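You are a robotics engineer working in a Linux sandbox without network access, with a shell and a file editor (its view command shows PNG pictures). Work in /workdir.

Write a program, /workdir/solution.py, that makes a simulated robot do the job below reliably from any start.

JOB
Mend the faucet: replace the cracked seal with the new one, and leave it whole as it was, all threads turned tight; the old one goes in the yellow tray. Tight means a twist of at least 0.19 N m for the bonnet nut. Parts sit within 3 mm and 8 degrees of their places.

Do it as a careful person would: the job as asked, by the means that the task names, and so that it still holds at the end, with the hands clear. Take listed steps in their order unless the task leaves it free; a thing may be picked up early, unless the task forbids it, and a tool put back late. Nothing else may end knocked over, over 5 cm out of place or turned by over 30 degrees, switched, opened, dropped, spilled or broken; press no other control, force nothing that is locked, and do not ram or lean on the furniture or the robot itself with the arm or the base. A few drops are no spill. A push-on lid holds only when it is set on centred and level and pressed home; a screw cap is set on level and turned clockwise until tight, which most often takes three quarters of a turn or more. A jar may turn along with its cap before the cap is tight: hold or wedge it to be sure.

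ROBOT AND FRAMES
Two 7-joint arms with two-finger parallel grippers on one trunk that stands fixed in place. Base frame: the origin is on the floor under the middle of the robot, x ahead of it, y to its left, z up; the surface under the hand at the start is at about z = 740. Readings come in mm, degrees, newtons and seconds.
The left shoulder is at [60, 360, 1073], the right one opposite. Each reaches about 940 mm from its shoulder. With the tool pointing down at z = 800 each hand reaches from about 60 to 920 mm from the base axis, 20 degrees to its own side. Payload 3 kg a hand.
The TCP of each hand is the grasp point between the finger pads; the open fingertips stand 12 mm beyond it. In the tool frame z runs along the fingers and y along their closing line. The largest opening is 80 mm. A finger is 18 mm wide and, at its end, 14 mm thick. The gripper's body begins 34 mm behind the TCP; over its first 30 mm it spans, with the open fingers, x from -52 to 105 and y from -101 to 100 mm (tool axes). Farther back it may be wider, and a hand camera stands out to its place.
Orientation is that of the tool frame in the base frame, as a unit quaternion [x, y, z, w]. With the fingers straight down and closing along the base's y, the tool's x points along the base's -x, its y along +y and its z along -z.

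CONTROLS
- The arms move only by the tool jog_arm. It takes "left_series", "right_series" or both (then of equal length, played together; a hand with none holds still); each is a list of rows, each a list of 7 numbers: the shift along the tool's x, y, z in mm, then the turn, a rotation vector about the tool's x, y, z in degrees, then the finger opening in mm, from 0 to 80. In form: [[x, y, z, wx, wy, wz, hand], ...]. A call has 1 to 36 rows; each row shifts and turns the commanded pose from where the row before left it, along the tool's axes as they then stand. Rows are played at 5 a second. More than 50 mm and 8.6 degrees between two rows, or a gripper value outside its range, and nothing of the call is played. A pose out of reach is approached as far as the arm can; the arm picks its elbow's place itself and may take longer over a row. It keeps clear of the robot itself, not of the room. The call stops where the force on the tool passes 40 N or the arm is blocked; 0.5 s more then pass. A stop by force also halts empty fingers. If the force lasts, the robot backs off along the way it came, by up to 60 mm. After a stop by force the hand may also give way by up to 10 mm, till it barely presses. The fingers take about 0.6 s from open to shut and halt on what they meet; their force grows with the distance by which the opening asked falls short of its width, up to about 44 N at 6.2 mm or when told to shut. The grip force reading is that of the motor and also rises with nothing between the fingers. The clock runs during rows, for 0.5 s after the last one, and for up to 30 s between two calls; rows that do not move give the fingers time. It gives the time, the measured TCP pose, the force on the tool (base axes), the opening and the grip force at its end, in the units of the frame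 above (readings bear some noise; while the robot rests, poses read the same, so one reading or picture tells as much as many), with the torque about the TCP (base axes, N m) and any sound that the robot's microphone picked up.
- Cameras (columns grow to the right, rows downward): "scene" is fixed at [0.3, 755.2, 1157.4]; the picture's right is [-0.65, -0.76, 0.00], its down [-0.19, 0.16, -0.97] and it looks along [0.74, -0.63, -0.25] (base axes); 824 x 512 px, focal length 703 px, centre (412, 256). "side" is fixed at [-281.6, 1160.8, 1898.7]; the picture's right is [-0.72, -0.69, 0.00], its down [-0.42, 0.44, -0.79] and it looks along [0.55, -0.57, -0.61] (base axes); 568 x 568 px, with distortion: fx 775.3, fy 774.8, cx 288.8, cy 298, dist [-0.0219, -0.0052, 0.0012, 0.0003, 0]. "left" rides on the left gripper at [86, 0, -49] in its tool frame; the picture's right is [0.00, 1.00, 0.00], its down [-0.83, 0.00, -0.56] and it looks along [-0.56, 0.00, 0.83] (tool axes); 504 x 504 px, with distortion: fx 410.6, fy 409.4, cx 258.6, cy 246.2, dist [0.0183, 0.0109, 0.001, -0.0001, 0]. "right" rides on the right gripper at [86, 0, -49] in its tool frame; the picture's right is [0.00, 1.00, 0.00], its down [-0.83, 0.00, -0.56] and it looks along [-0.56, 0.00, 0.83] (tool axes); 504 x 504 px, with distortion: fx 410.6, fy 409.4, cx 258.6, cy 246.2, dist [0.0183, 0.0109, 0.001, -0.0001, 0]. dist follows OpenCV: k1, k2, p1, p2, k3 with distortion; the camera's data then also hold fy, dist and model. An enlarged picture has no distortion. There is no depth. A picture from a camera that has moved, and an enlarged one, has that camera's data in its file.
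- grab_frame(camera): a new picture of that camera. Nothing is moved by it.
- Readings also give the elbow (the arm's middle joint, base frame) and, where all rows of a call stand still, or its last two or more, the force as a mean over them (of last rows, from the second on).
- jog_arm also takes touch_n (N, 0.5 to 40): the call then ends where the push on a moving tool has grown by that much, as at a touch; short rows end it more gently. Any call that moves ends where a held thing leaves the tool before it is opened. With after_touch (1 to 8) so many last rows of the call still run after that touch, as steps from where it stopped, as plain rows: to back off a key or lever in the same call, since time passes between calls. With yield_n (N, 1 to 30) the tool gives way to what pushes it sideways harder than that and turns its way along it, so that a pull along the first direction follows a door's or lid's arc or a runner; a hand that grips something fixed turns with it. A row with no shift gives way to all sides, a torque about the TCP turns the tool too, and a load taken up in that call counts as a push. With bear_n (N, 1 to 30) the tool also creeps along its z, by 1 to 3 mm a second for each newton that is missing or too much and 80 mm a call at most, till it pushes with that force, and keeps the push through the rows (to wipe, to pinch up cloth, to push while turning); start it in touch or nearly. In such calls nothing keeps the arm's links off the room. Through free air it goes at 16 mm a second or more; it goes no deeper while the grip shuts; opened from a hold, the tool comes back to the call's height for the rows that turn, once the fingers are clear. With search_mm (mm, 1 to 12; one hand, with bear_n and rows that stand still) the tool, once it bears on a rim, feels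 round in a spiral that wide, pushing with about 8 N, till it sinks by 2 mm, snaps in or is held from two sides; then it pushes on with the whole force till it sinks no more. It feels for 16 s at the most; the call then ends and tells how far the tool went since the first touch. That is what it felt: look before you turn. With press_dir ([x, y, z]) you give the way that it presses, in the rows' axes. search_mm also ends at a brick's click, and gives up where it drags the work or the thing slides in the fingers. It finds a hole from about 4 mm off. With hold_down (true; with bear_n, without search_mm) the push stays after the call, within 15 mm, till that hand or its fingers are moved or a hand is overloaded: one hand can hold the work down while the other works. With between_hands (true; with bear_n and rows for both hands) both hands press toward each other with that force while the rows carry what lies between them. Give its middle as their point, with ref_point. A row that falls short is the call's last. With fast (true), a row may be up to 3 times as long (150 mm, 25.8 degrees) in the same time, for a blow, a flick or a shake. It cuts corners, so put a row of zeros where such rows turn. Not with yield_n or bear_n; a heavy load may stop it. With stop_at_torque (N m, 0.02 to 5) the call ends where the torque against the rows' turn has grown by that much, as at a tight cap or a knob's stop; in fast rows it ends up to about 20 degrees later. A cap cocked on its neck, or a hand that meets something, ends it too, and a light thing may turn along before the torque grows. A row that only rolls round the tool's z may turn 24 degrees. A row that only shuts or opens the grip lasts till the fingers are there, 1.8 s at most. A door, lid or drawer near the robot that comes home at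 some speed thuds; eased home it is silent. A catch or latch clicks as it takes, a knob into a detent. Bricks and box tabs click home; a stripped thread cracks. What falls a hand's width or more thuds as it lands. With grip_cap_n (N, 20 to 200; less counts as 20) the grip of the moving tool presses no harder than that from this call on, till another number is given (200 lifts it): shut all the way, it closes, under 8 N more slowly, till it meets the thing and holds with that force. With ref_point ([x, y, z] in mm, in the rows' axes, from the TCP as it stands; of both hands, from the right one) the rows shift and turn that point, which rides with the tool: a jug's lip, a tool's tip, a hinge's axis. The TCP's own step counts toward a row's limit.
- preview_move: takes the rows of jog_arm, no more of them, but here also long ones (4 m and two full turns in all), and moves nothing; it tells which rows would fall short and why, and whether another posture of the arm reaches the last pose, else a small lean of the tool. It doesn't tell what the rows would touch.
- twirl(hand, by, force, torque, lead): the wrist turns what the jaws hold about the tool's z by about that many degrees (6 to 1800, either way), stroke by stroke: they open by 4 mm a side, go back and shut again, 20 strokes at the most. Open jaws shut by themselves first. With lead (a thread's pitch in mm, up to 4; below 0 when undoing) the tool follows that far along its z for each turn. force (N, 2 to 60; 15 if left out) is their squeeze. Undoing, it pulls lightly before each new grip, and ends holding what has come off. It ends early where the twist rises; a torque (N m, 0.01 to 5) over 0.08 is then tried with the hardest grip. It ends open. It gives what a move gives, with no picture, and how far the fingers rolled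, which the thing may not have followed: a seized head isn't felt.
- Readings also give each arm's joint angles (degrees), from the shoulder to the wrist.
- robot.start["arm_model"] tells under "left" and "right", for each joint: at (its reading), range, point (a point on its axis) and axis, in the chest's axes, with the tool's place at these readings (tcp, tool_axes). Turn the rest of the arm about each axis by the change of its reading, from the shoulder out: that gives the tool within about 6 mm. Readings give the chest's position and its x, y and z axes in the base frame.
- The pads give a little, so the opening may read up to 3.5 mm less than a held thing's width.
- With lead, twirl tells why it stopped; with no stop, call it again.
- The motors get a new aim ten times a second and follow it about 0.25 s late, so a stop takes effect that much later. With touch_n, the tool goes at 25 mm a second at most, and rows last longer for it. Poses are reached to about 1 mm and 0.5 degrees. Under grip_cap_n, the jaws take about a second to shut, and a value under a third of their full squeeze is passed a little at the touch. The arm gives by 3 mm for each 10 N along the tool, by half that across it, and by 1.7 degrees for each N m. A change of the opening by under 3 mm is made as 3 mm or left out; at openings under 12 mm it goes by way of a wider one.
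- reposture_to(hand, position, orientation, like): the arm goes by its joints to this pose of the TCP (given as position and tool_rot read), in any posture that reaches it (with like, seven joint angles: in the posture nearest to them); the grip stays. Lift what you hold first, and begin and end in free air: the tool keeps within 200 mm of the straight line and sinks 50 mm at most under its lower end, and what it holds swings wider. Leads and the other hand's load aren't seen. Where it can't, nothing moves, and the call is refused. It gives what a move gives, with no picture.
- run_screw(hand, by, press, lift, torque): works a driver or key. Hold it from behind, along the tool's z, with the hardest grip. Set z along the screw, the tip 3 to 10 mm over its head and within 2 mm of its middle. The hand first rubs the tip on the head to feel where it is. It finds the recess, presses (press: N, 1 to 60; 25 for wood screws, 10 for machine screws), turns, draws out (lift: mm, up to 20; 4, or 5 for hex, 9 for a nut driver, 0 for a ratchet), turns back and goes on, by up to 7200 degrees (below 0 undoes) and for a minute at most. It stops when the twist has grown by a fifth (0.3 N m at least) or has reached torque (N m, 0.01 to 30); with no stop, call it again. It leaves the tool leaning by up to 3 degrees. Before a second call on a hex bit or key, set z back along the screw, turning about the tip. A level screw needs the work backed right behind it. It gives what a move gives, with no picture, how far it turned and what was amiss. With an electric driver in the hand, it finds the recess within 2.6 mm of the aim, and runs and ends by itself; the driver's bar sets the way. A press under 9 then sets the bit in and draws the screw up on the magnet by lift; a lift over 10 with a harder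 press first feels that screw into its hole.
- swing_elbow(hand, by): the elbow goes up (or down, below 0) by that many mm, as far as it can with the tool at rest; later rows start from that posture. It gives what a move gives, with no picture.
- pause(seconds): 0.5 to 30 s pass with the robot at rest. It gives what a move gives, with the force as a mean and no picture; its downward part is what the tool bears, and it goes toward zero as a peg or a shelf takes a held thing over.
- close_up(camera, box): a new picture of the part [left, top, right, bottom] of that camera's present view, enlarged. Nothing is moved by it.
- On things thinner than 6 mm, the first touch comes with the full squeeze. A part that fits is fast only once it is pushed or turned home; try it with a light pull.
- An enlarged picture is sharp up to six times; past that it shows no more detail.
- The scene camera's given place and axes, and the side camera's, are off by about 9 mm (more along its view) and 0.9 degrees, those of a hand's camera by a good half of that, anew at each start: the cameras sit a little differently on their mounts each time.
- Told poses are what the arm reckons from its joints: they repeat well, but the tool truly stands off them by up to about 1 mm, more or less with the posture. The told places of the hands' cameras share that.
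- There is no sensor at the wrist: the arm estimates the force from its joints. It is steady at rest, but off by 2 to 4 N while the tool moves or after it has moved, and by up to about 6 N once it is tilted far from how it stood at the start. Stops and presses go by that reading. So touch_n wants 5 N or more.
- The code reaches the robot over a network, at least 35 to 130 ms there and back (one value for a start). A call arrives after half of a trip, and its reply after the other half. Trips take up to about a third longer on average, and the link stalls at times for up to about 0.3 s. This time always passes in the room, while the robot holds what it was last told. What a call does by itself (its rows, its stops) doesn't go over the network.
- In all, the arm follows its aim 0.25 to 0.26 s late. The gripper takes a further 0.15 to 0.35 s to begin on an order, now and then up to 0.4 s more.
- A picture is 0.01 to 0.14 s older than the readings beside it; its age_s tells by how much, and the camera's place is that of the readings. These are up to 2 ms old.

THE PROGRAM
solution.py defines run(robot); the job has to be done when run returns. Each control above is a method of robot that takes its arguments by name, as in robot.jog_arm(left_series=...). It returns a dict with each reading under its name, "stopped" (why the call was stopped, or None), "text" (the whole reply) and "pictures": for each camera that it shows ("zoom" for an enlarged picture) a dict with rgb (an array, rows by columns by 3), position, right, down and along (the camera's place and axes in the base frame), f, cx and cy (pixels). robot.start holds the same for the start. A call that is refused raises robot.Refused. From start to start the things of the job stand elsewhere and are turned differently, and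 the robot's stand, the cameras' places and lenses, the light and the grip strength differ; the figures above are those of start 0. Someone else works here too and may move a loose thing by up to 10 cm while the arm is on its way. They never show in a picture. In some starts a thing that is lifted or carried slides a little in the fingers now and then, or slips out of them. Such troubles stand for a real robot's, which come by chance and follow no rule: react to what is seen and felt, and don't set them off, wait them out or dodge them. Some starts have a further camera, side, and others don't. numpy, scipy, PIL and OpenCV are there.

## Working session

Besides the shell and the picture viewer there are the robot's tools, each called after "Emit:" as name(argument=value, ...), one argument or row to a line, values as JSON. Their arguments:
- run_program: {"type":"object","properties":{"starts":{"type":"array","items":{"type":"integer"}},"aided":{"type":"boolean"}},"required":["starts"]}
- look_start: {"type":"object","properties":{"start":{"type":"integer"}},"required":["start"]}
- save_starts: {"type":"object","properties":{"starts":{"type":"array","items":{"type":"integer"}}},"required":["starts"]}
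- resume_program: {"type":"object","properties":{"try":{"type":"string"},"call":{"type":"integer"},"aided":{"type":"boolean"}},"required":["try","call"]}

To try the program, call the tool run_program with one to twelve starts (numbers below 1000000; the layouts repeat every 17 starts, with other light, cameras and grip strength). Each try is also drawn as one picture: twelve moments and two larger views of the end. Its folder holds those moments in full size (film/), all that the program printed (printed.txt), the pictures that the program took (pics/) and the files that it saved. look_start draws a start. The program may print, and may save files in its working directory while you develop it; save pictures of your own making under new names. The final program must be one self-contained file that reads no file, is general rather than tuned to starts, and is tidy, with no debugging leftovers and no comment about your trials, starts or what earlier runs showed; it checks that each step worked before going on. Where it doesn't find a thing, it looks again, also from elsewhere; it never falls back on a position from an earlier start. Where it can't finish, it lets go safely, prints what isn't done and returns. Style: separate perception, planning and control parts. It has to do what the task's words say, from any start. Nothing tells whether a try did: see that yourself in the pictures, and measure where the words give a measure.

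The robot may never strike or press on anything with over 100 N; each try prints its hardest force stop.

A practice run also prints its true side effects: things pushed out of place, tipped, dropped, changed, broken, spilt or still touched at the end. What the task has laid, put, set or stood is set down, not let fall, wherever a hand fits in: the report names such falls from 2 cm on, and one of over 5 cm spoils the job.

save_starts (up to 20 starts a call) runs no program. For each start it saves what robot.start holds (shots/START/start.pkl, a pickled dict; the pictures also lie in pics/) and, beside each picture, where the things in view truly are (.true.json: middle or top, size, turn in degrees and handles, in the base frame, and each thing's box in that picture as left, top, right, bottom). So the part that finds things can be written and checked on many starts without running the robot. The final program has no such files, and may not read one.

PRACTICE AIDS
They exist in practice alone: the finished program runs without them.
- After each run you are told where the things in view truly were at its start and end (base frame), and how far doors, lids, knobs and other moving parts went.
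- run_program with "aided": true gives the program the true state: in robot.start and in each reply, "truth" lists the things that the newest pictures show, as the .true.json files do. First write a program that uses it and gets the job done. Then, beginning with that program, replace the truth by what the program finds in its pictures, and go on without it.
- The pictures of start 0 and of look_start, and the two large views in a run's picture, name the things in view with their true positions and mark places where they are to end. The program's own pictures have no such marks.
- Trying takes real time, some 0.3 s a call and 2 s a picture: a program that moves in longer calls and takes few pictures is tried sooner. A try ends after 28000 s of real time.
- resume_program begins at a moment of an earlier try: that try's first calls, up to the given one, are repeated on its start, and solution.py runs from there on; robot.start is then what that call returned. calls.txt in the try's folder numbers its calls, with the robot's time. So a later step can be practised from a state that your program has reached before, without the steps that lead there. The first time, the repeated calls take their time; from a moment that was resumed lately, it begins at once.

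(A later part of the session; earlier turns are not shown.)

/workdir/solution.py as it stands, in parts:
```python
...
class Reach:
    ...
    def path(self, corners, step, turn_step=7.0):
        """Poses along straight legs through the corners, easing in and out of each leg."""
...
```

View /workdir/v/seq090_215.png

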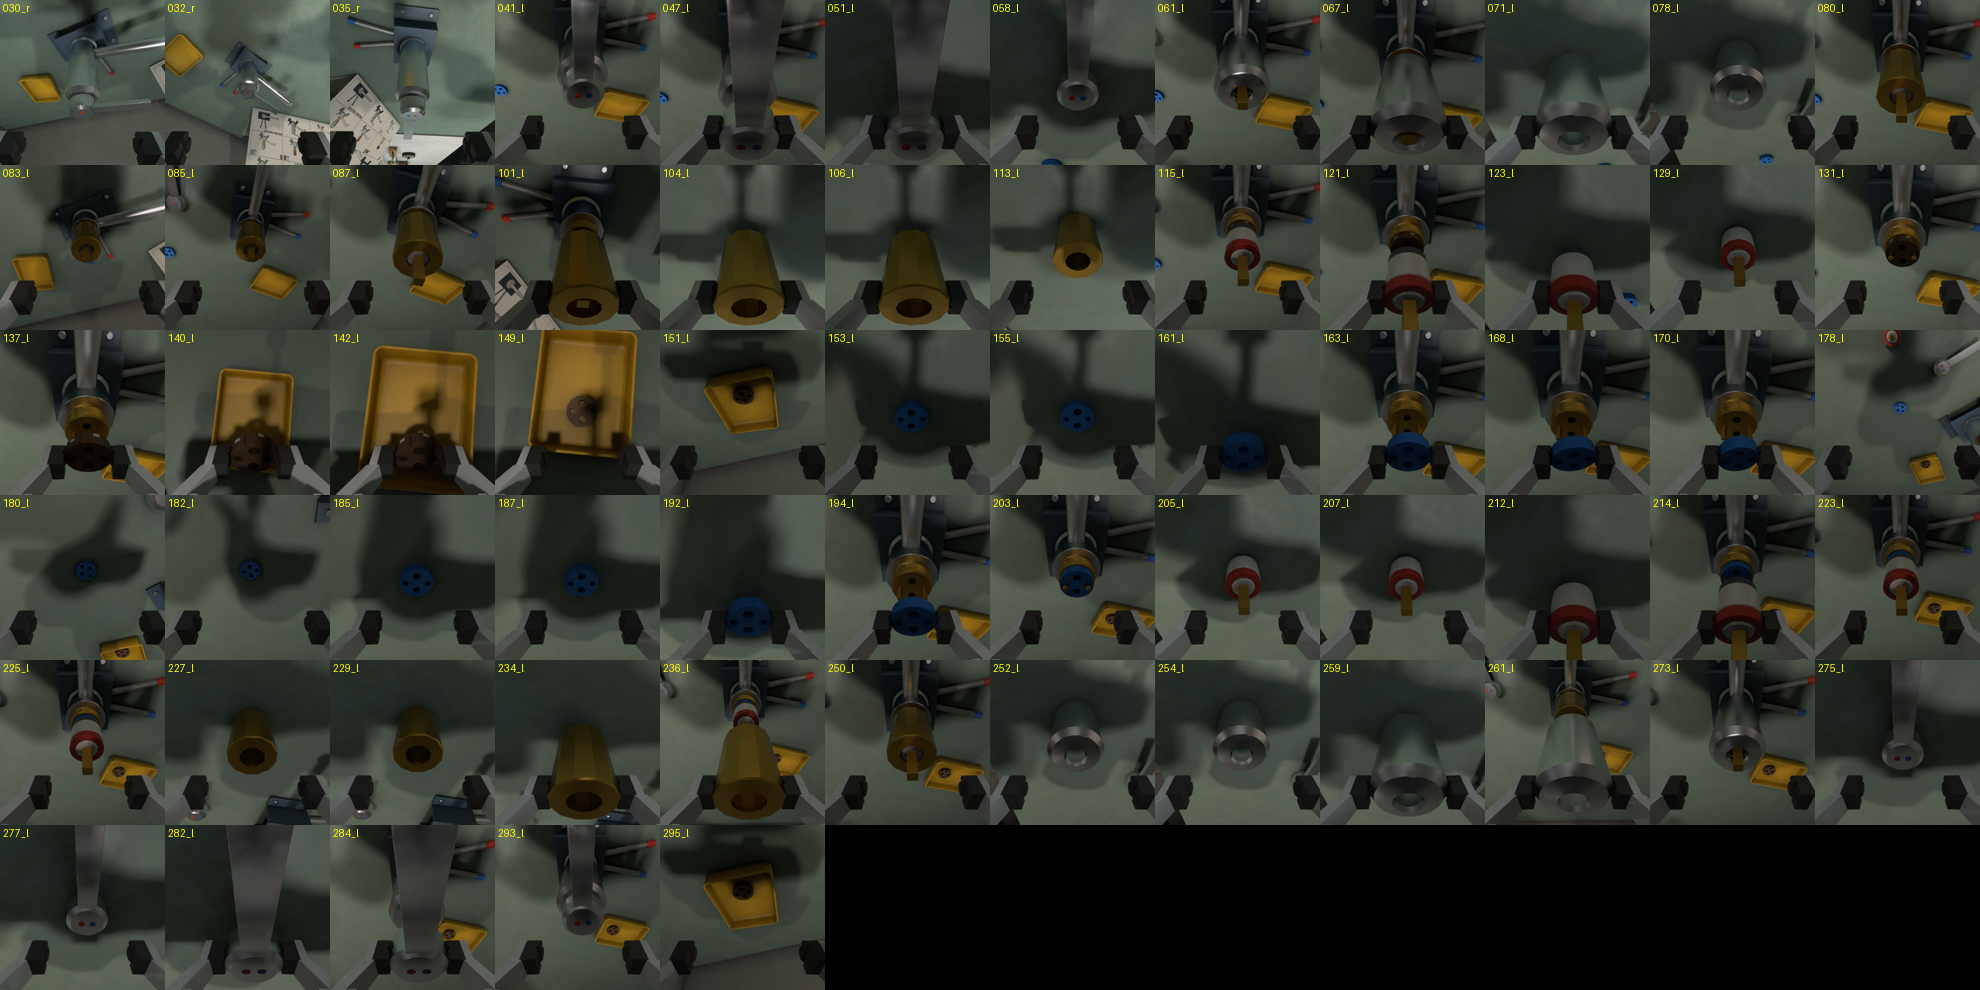

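View /workdir/v/seq090_221.png

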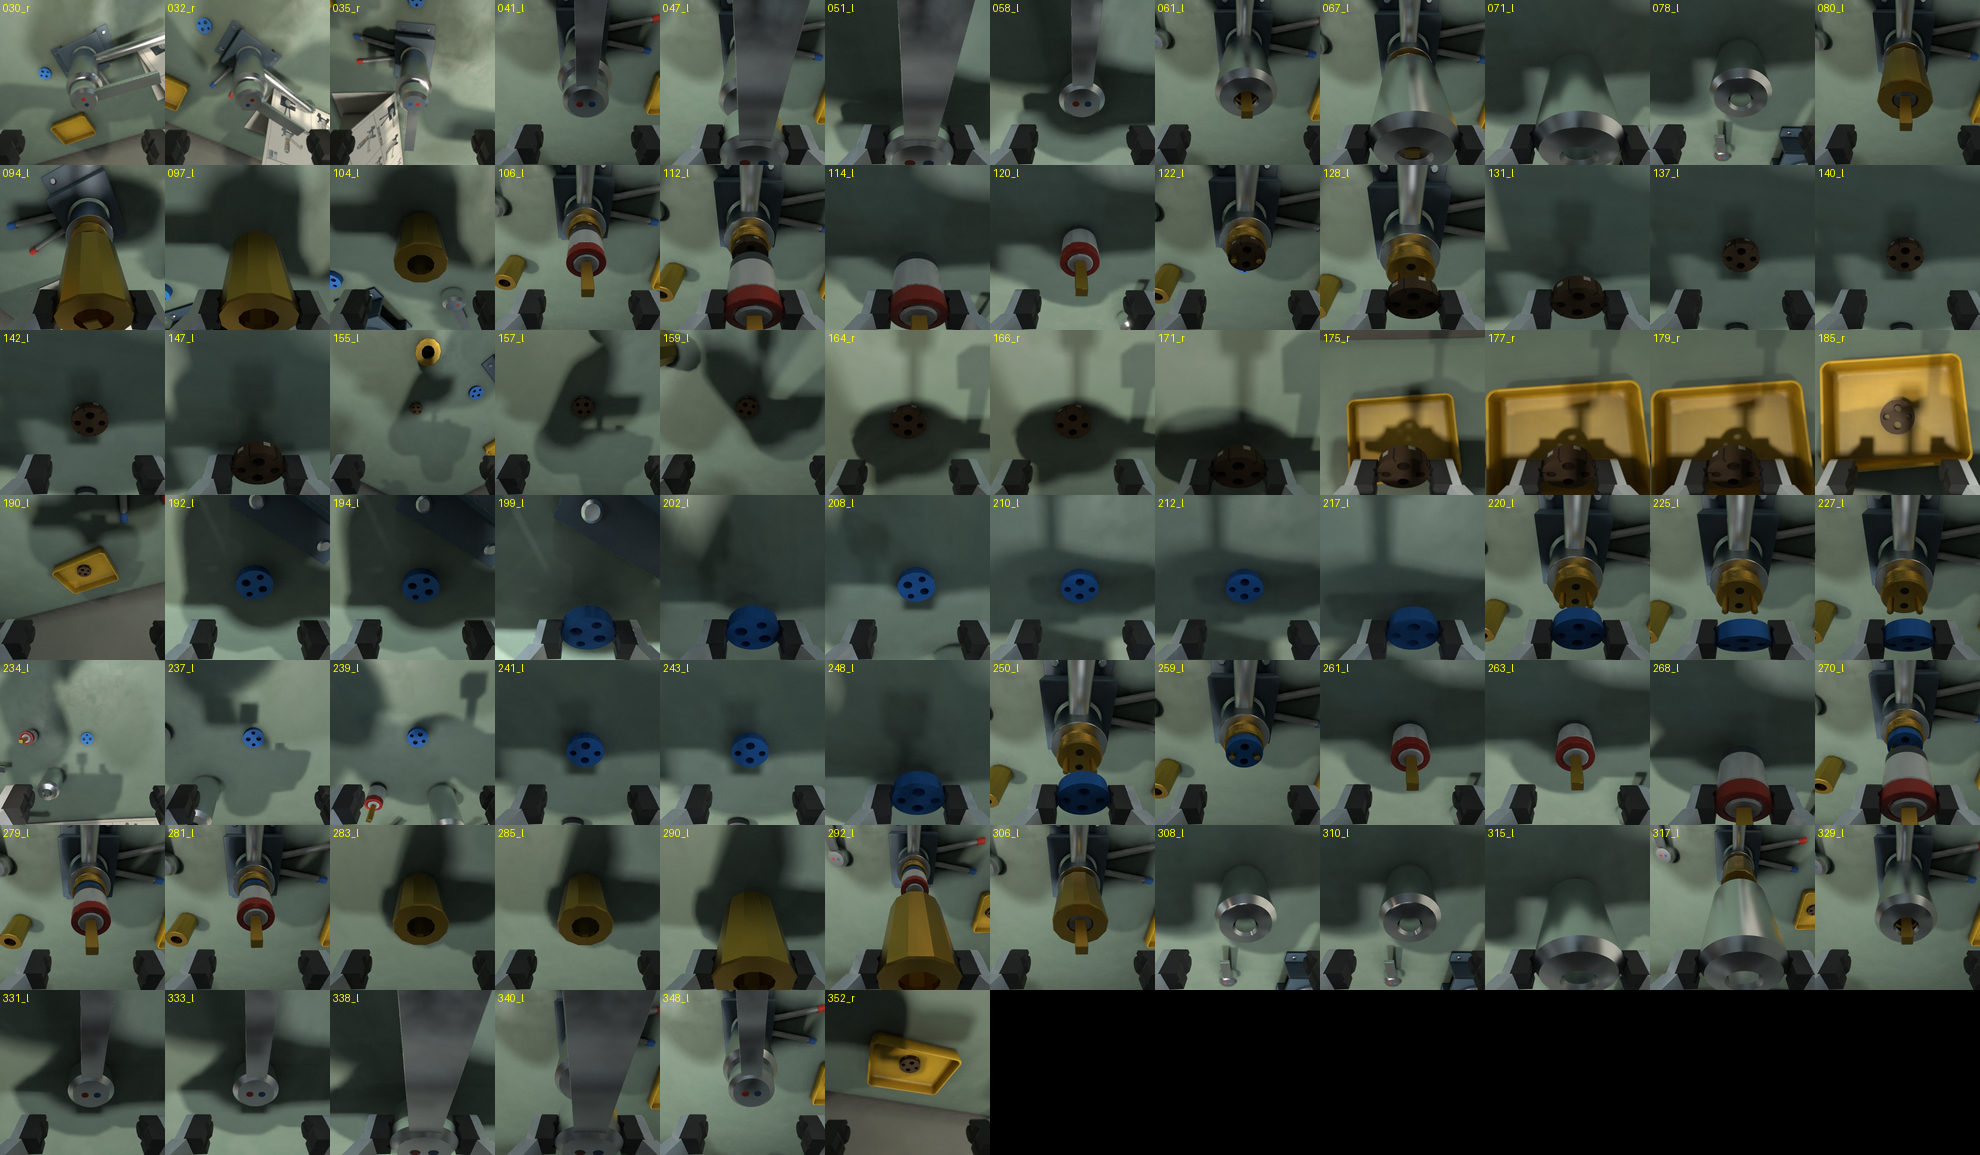

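View /workdir/v/seq090_217.png

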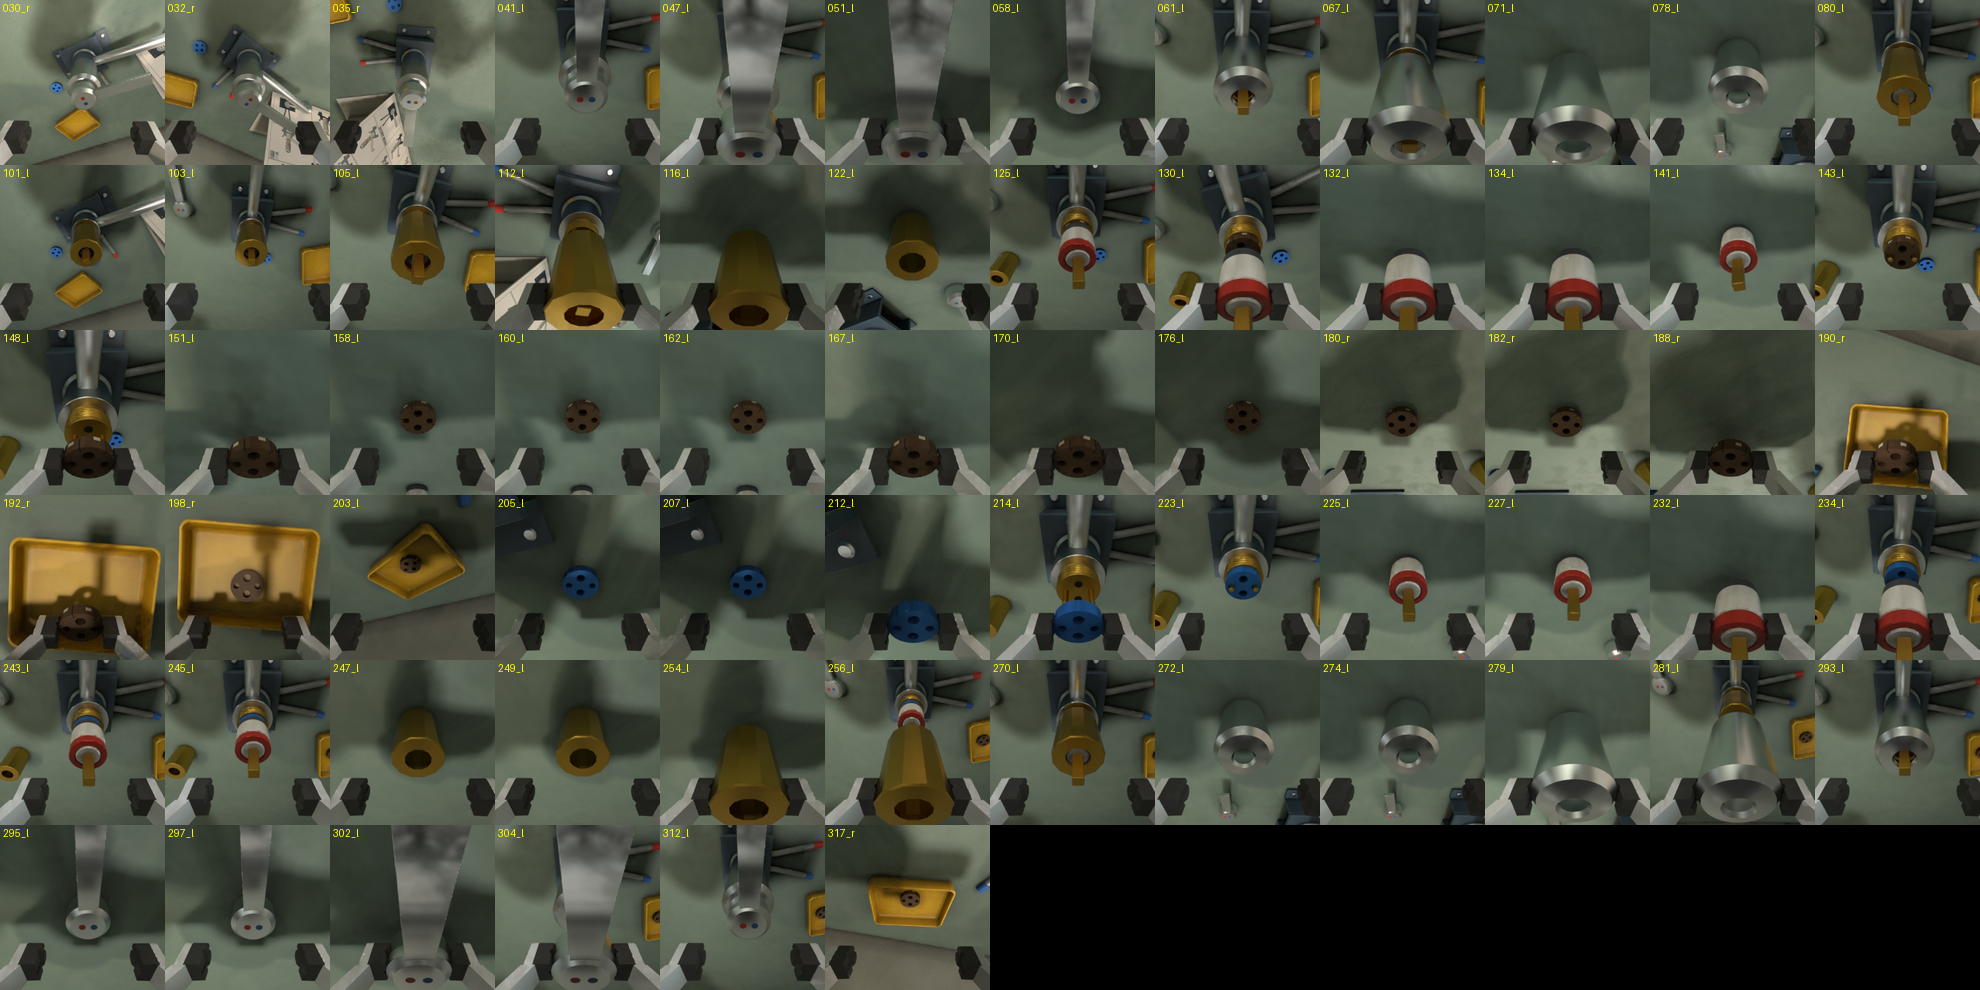

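View /workdir/v/seq090_219.png

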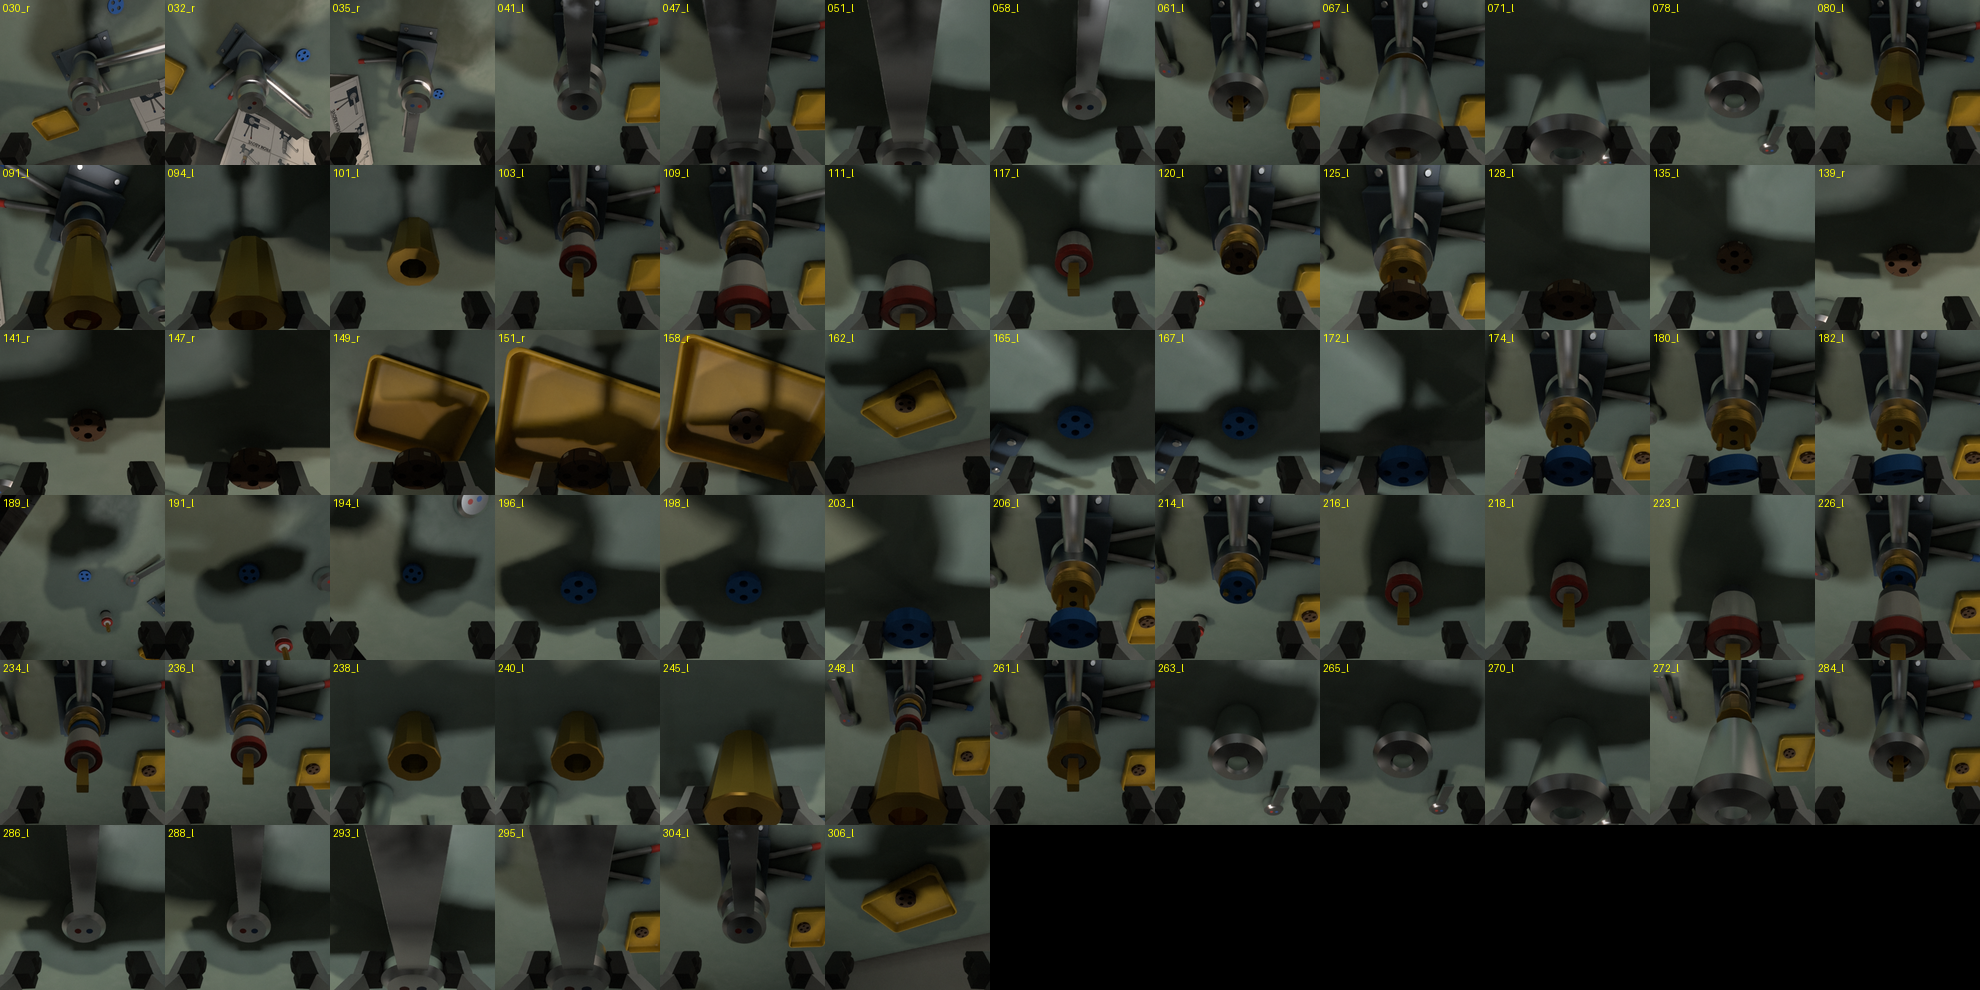

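View /workdir/v/seq090_222.png

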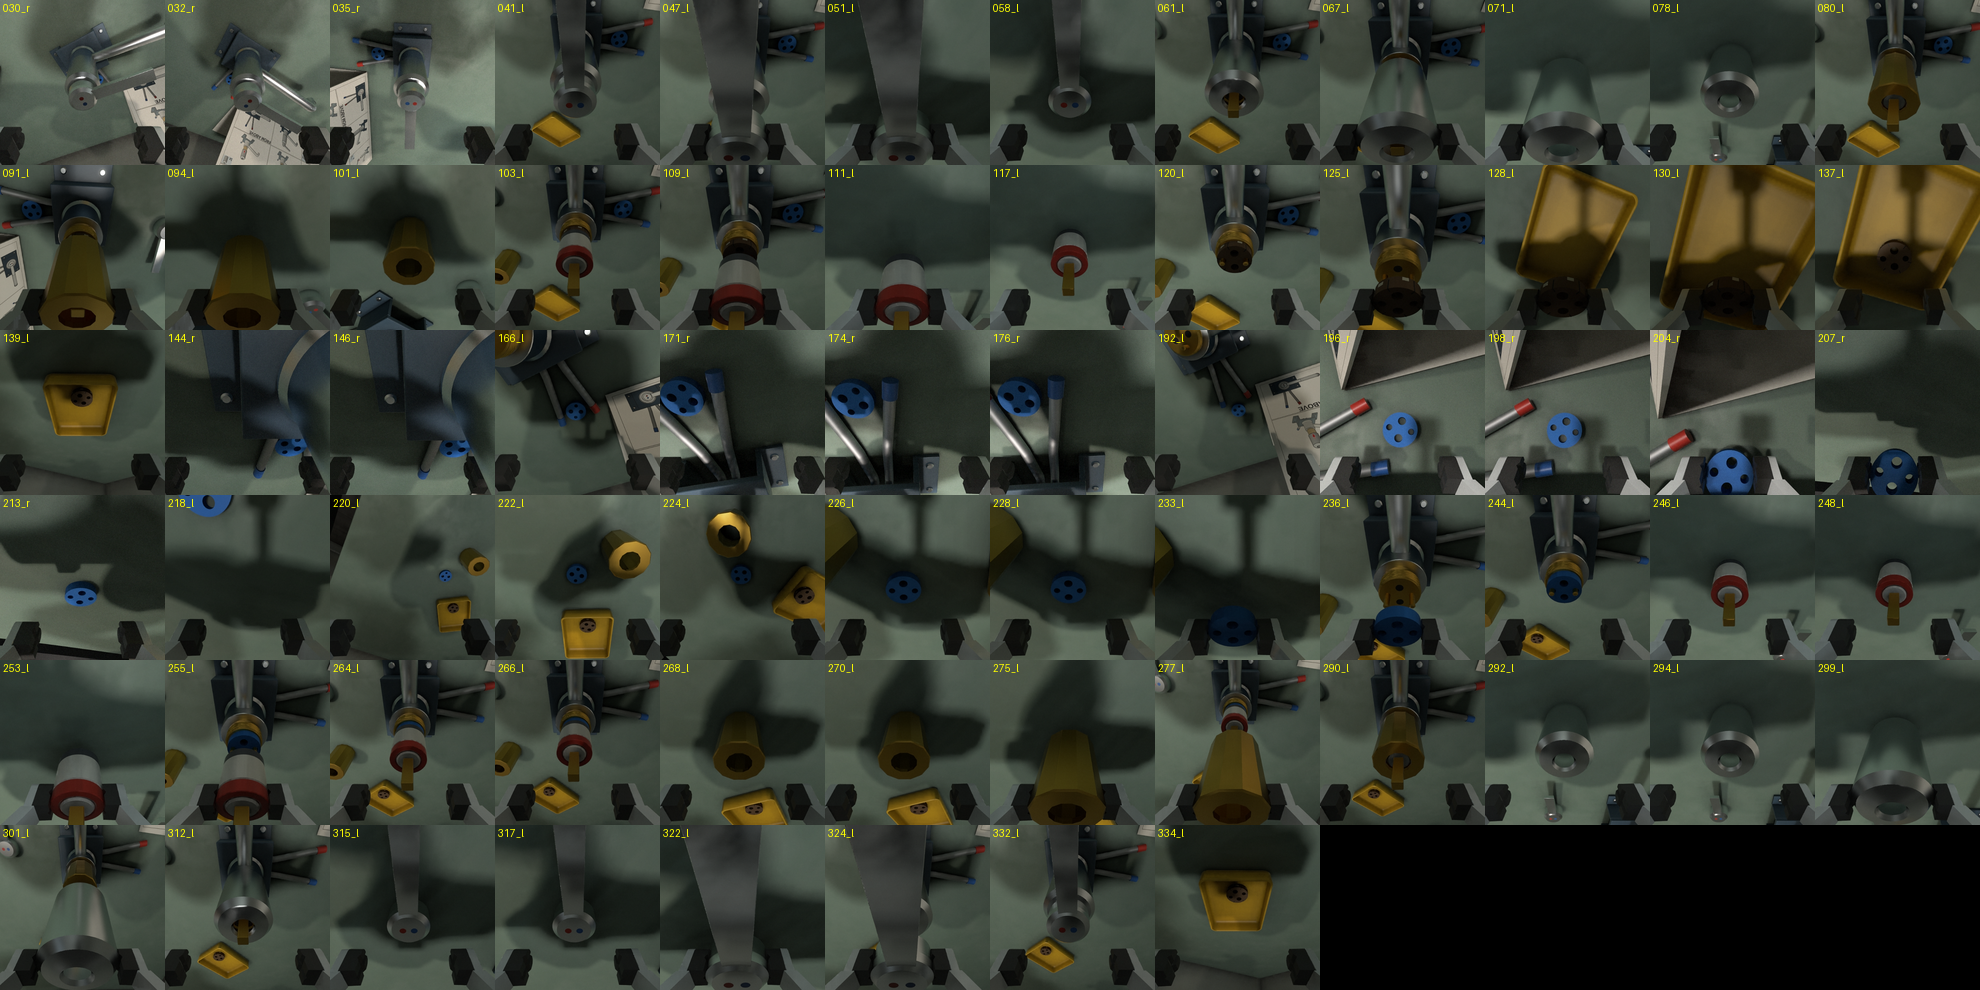

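Emit:
run_program(
  starts=[224,225,226,227,228],
  aided=false,
)

```text
start 224: the program ran to its end; ended at 676 s after 224 calls; force stops 0; side effects: none; picture: runs/091_start224/film.png
truly, at the start (base frame, mm): new seal middle [623.0, -60.0, 744.0], turned -166.0 degrees; faucet handle middle [670.0, 107.0, 936.0], turned -90.0 degrees; trim sleeve middle [670.0, 70.0, 879.0], turned -90.0 degrees; scrap top [808.0, -88.0, 744.0], turned -152.0 degrees; faucet leaflet middle [816.0, 470.0, 873.0], turned -75.0 degrees
truly, at the end (base frame, mm): new seal middle [670.0, 70.0, 860.0], turned -89.0 degrees; faucet handle middle [670.0, 106.0, 936.0], turned -90.0 degrees; trim sleeve middle [670.0, 70.0, 879.0], turned -89.0 degrees; cracked seal middle [791.0, -99.0, 748.0], turned -172.0 degrees; scrap top [808.0, -88.0, 744.0], turned -152.0 degrees
The faucet is mended.

start 225: the program ran to its end; ended at 654 s after 226 calls; force stops 0; side effects: none; picture: runs/091_start225/film.png
truly, at the start (base frame, mm): new seal middle [553.0, 72.0, 744.0], turned 117.0 degrees; faucet handle middle [670.0, 57.0, 936.0], turned -90.0 degrees; trim sleeve middle [670.0, 20.0, 879.0], turned -90.0 degrees; scrap top [704.0, -174.0, 744.0], turned -71.0 degrees
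truly, at the end (base frame, mm): new seal middle [670.0, 19.0, 860.0], turned 90.0 degrees; faucet handle middle [670.0, 57.0, 936.0], turned -90.0 degrees; trim sleeve middle [670.0, 20.0, 879.0], turned -92.0 degrees; cracked seal middle [696.0, -149.0, 748.0], turned 140.0 degrees; scrap top [703.0, -173.0, 744.0], turned -71.0 degrees
The faucet is mended.

start 226: the program ran to its end; ended at 664 s after 244 calls; force stops 0; side effects: none; picture: runs/091_start226/film.png
truly, at the start (base frame, mm): new seal middle [526.0, 83.0, 744.0], turned -178.0 degrees; faucet handle middle [670.0, 107.0, 936.0], turned -90.0 degrees; trim sleeve middle [670.0, 70.0, 879.0], turned -90.0 degrees; scrap top [811.0, -125.0, 744.0], turned 96.0 degrees
truly, at the end (base frame, mm): new seal middle [670.0, 70.0, 860.0], turned 90.0 degrees; faucet handle middle [669.0, 106.0, 936.0], turned -89.0 degrees; trim sleeve middle [670.0, 70.0, 879.0], turned -89.0 degrees; cracked seal middle [797.0, -129.0, 748.0], turned -163.0 degrees; scrap top [811.0, -125.0, 744.0], turned 96.0 degrees
The faucet is mended.

start 227: the program ran to its end; ended at 760 s after 275 calls; force stops 0; side effects: none; picture: runs/091_start227/film.png
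truly, at the start (base frame, mm): new seal middle [566.0, -104.0, 744.0], turned 167.0 degrees; faucet handle middle [720.0, 157.0, 936.0], turned -90.0 degrees; trim sleeve middle [720.0, 120.0, 879.0], turned -90.0 degrees; scrap top [845.0, -73.0, 744.0], turned -63.0 degrees; yellow tray middle [845.0, -73.0, 752.0], turned -63.0 degrees
truly, at the end (base frame, mm): new seal middle [721.0, 120.0, 860.0], turned 90.0 degrees; faucet handle middle [720.0, 156.0, 936.0], turned -89.0 degrees; trim sleeve middle [720.0, 120.0, 879.0], turned -89.0 degrees; cracked seal middle [832.0, -80.0, 748.0], turned 0.0 degrees; scrap top [843.0, -73.0, 744.0], turned -63.0 degrees
Trying again: the new seal is not in the fingers as it should be
The faucet is mended.

start 228: the program ran to its end; ended at 760 s after 282 calls; force stops 0; side effects: none; picture: runs/091_start228/film.png
truly, at the start (base frame, mm): new seal middle [711.0, -218.0, 744.0], turned 99.0 degrees; faucet handle middle [670.0, 7.0, 936.0], turned -90.0 degrees; trim sleeve middle [670.0, -30.0, 879.0], turned -90.0 degrees; scrap top [911.0, -172.0, 744.0], turned -102.0 degrees; faucet leaflet middle [885.0, 259.0, 873.0], turned -80.0 degrees
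truly, at the end (base frame, mm): new seal middle [670.0, -30.0, 860.0], turned 90.0 degrees; faucet handle middle [670.0, 7.0, 936.0], turned -89.0 degrees; trim sleeve middle [670.0, -30.0, 879.0], turned -90.0 degrees; cracked seal middle [898.0, -170.0, 748.0], turned -8.0 degrees; scrap top [909.0, -172.0, 744.0], turned -103.0 degrees
Trying again: the sleeve is not where it should be
The faucet is mended.
```

```bash
cd /workdir; cmp solution.py dev/final_v3.py && cmp solution.py runs/091_start228/solution.py && echo "same as runs 090 and 091"; grep -l Trying runs/09[01]_*/printed.txt | wc -l; grep -l mended runs/09[01]_*/printed.txt | wc -l; python3 - <<'EOF'
from PIL import Image, ImageDraw
import glob,os
ds=sorted(glob.glob('/workdir/runs/091_*'))
sheet=Image.new('RGB',(2*1040,3*400))
for i,d in enumerate(ds):
    im=Image.open(d+'/film.png').convert('RGB')
    x,y=(i%2)*1040,(i//2)*400
    sheet.paste(im.crop((0,600,640,1000)),(x,y)); sheet.paste(im.crop((760,600,1160,1000)),(x+640,y))
    ImageDraw.Draw(sheet).text((x+5,y+5),d[-3:],fill='white')
sheet.save('/workdir/v/end091.png')
for s in (227,228):
    fs=[f for f in sorted(glob.glob(f'/workdir/runs/091_start{s}/pics/*.png')) if int(os.path.basename(f)[:3])>26]
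    n=12; w=165
    sheet=Image.new('RGB',(n*w,((len(fs)+n-1)//n)*w))
    for i,f in enumerate(fs):
        x,y=(i%n)*w,(i//n)*w
        sheet.paste(Image.open(f).convert('RGB').resize((w,w),Image.LANCZOS),(x,y))
        ImageDraw.Draw(sheet).text((x+3,y+2),os.path.basename(f)[:5],fill='yellow')
    sheet.save(f'/workdir/v/seq091_{s}.png')
EOF
```

```text
same as runs 090 and 091
7
17
```

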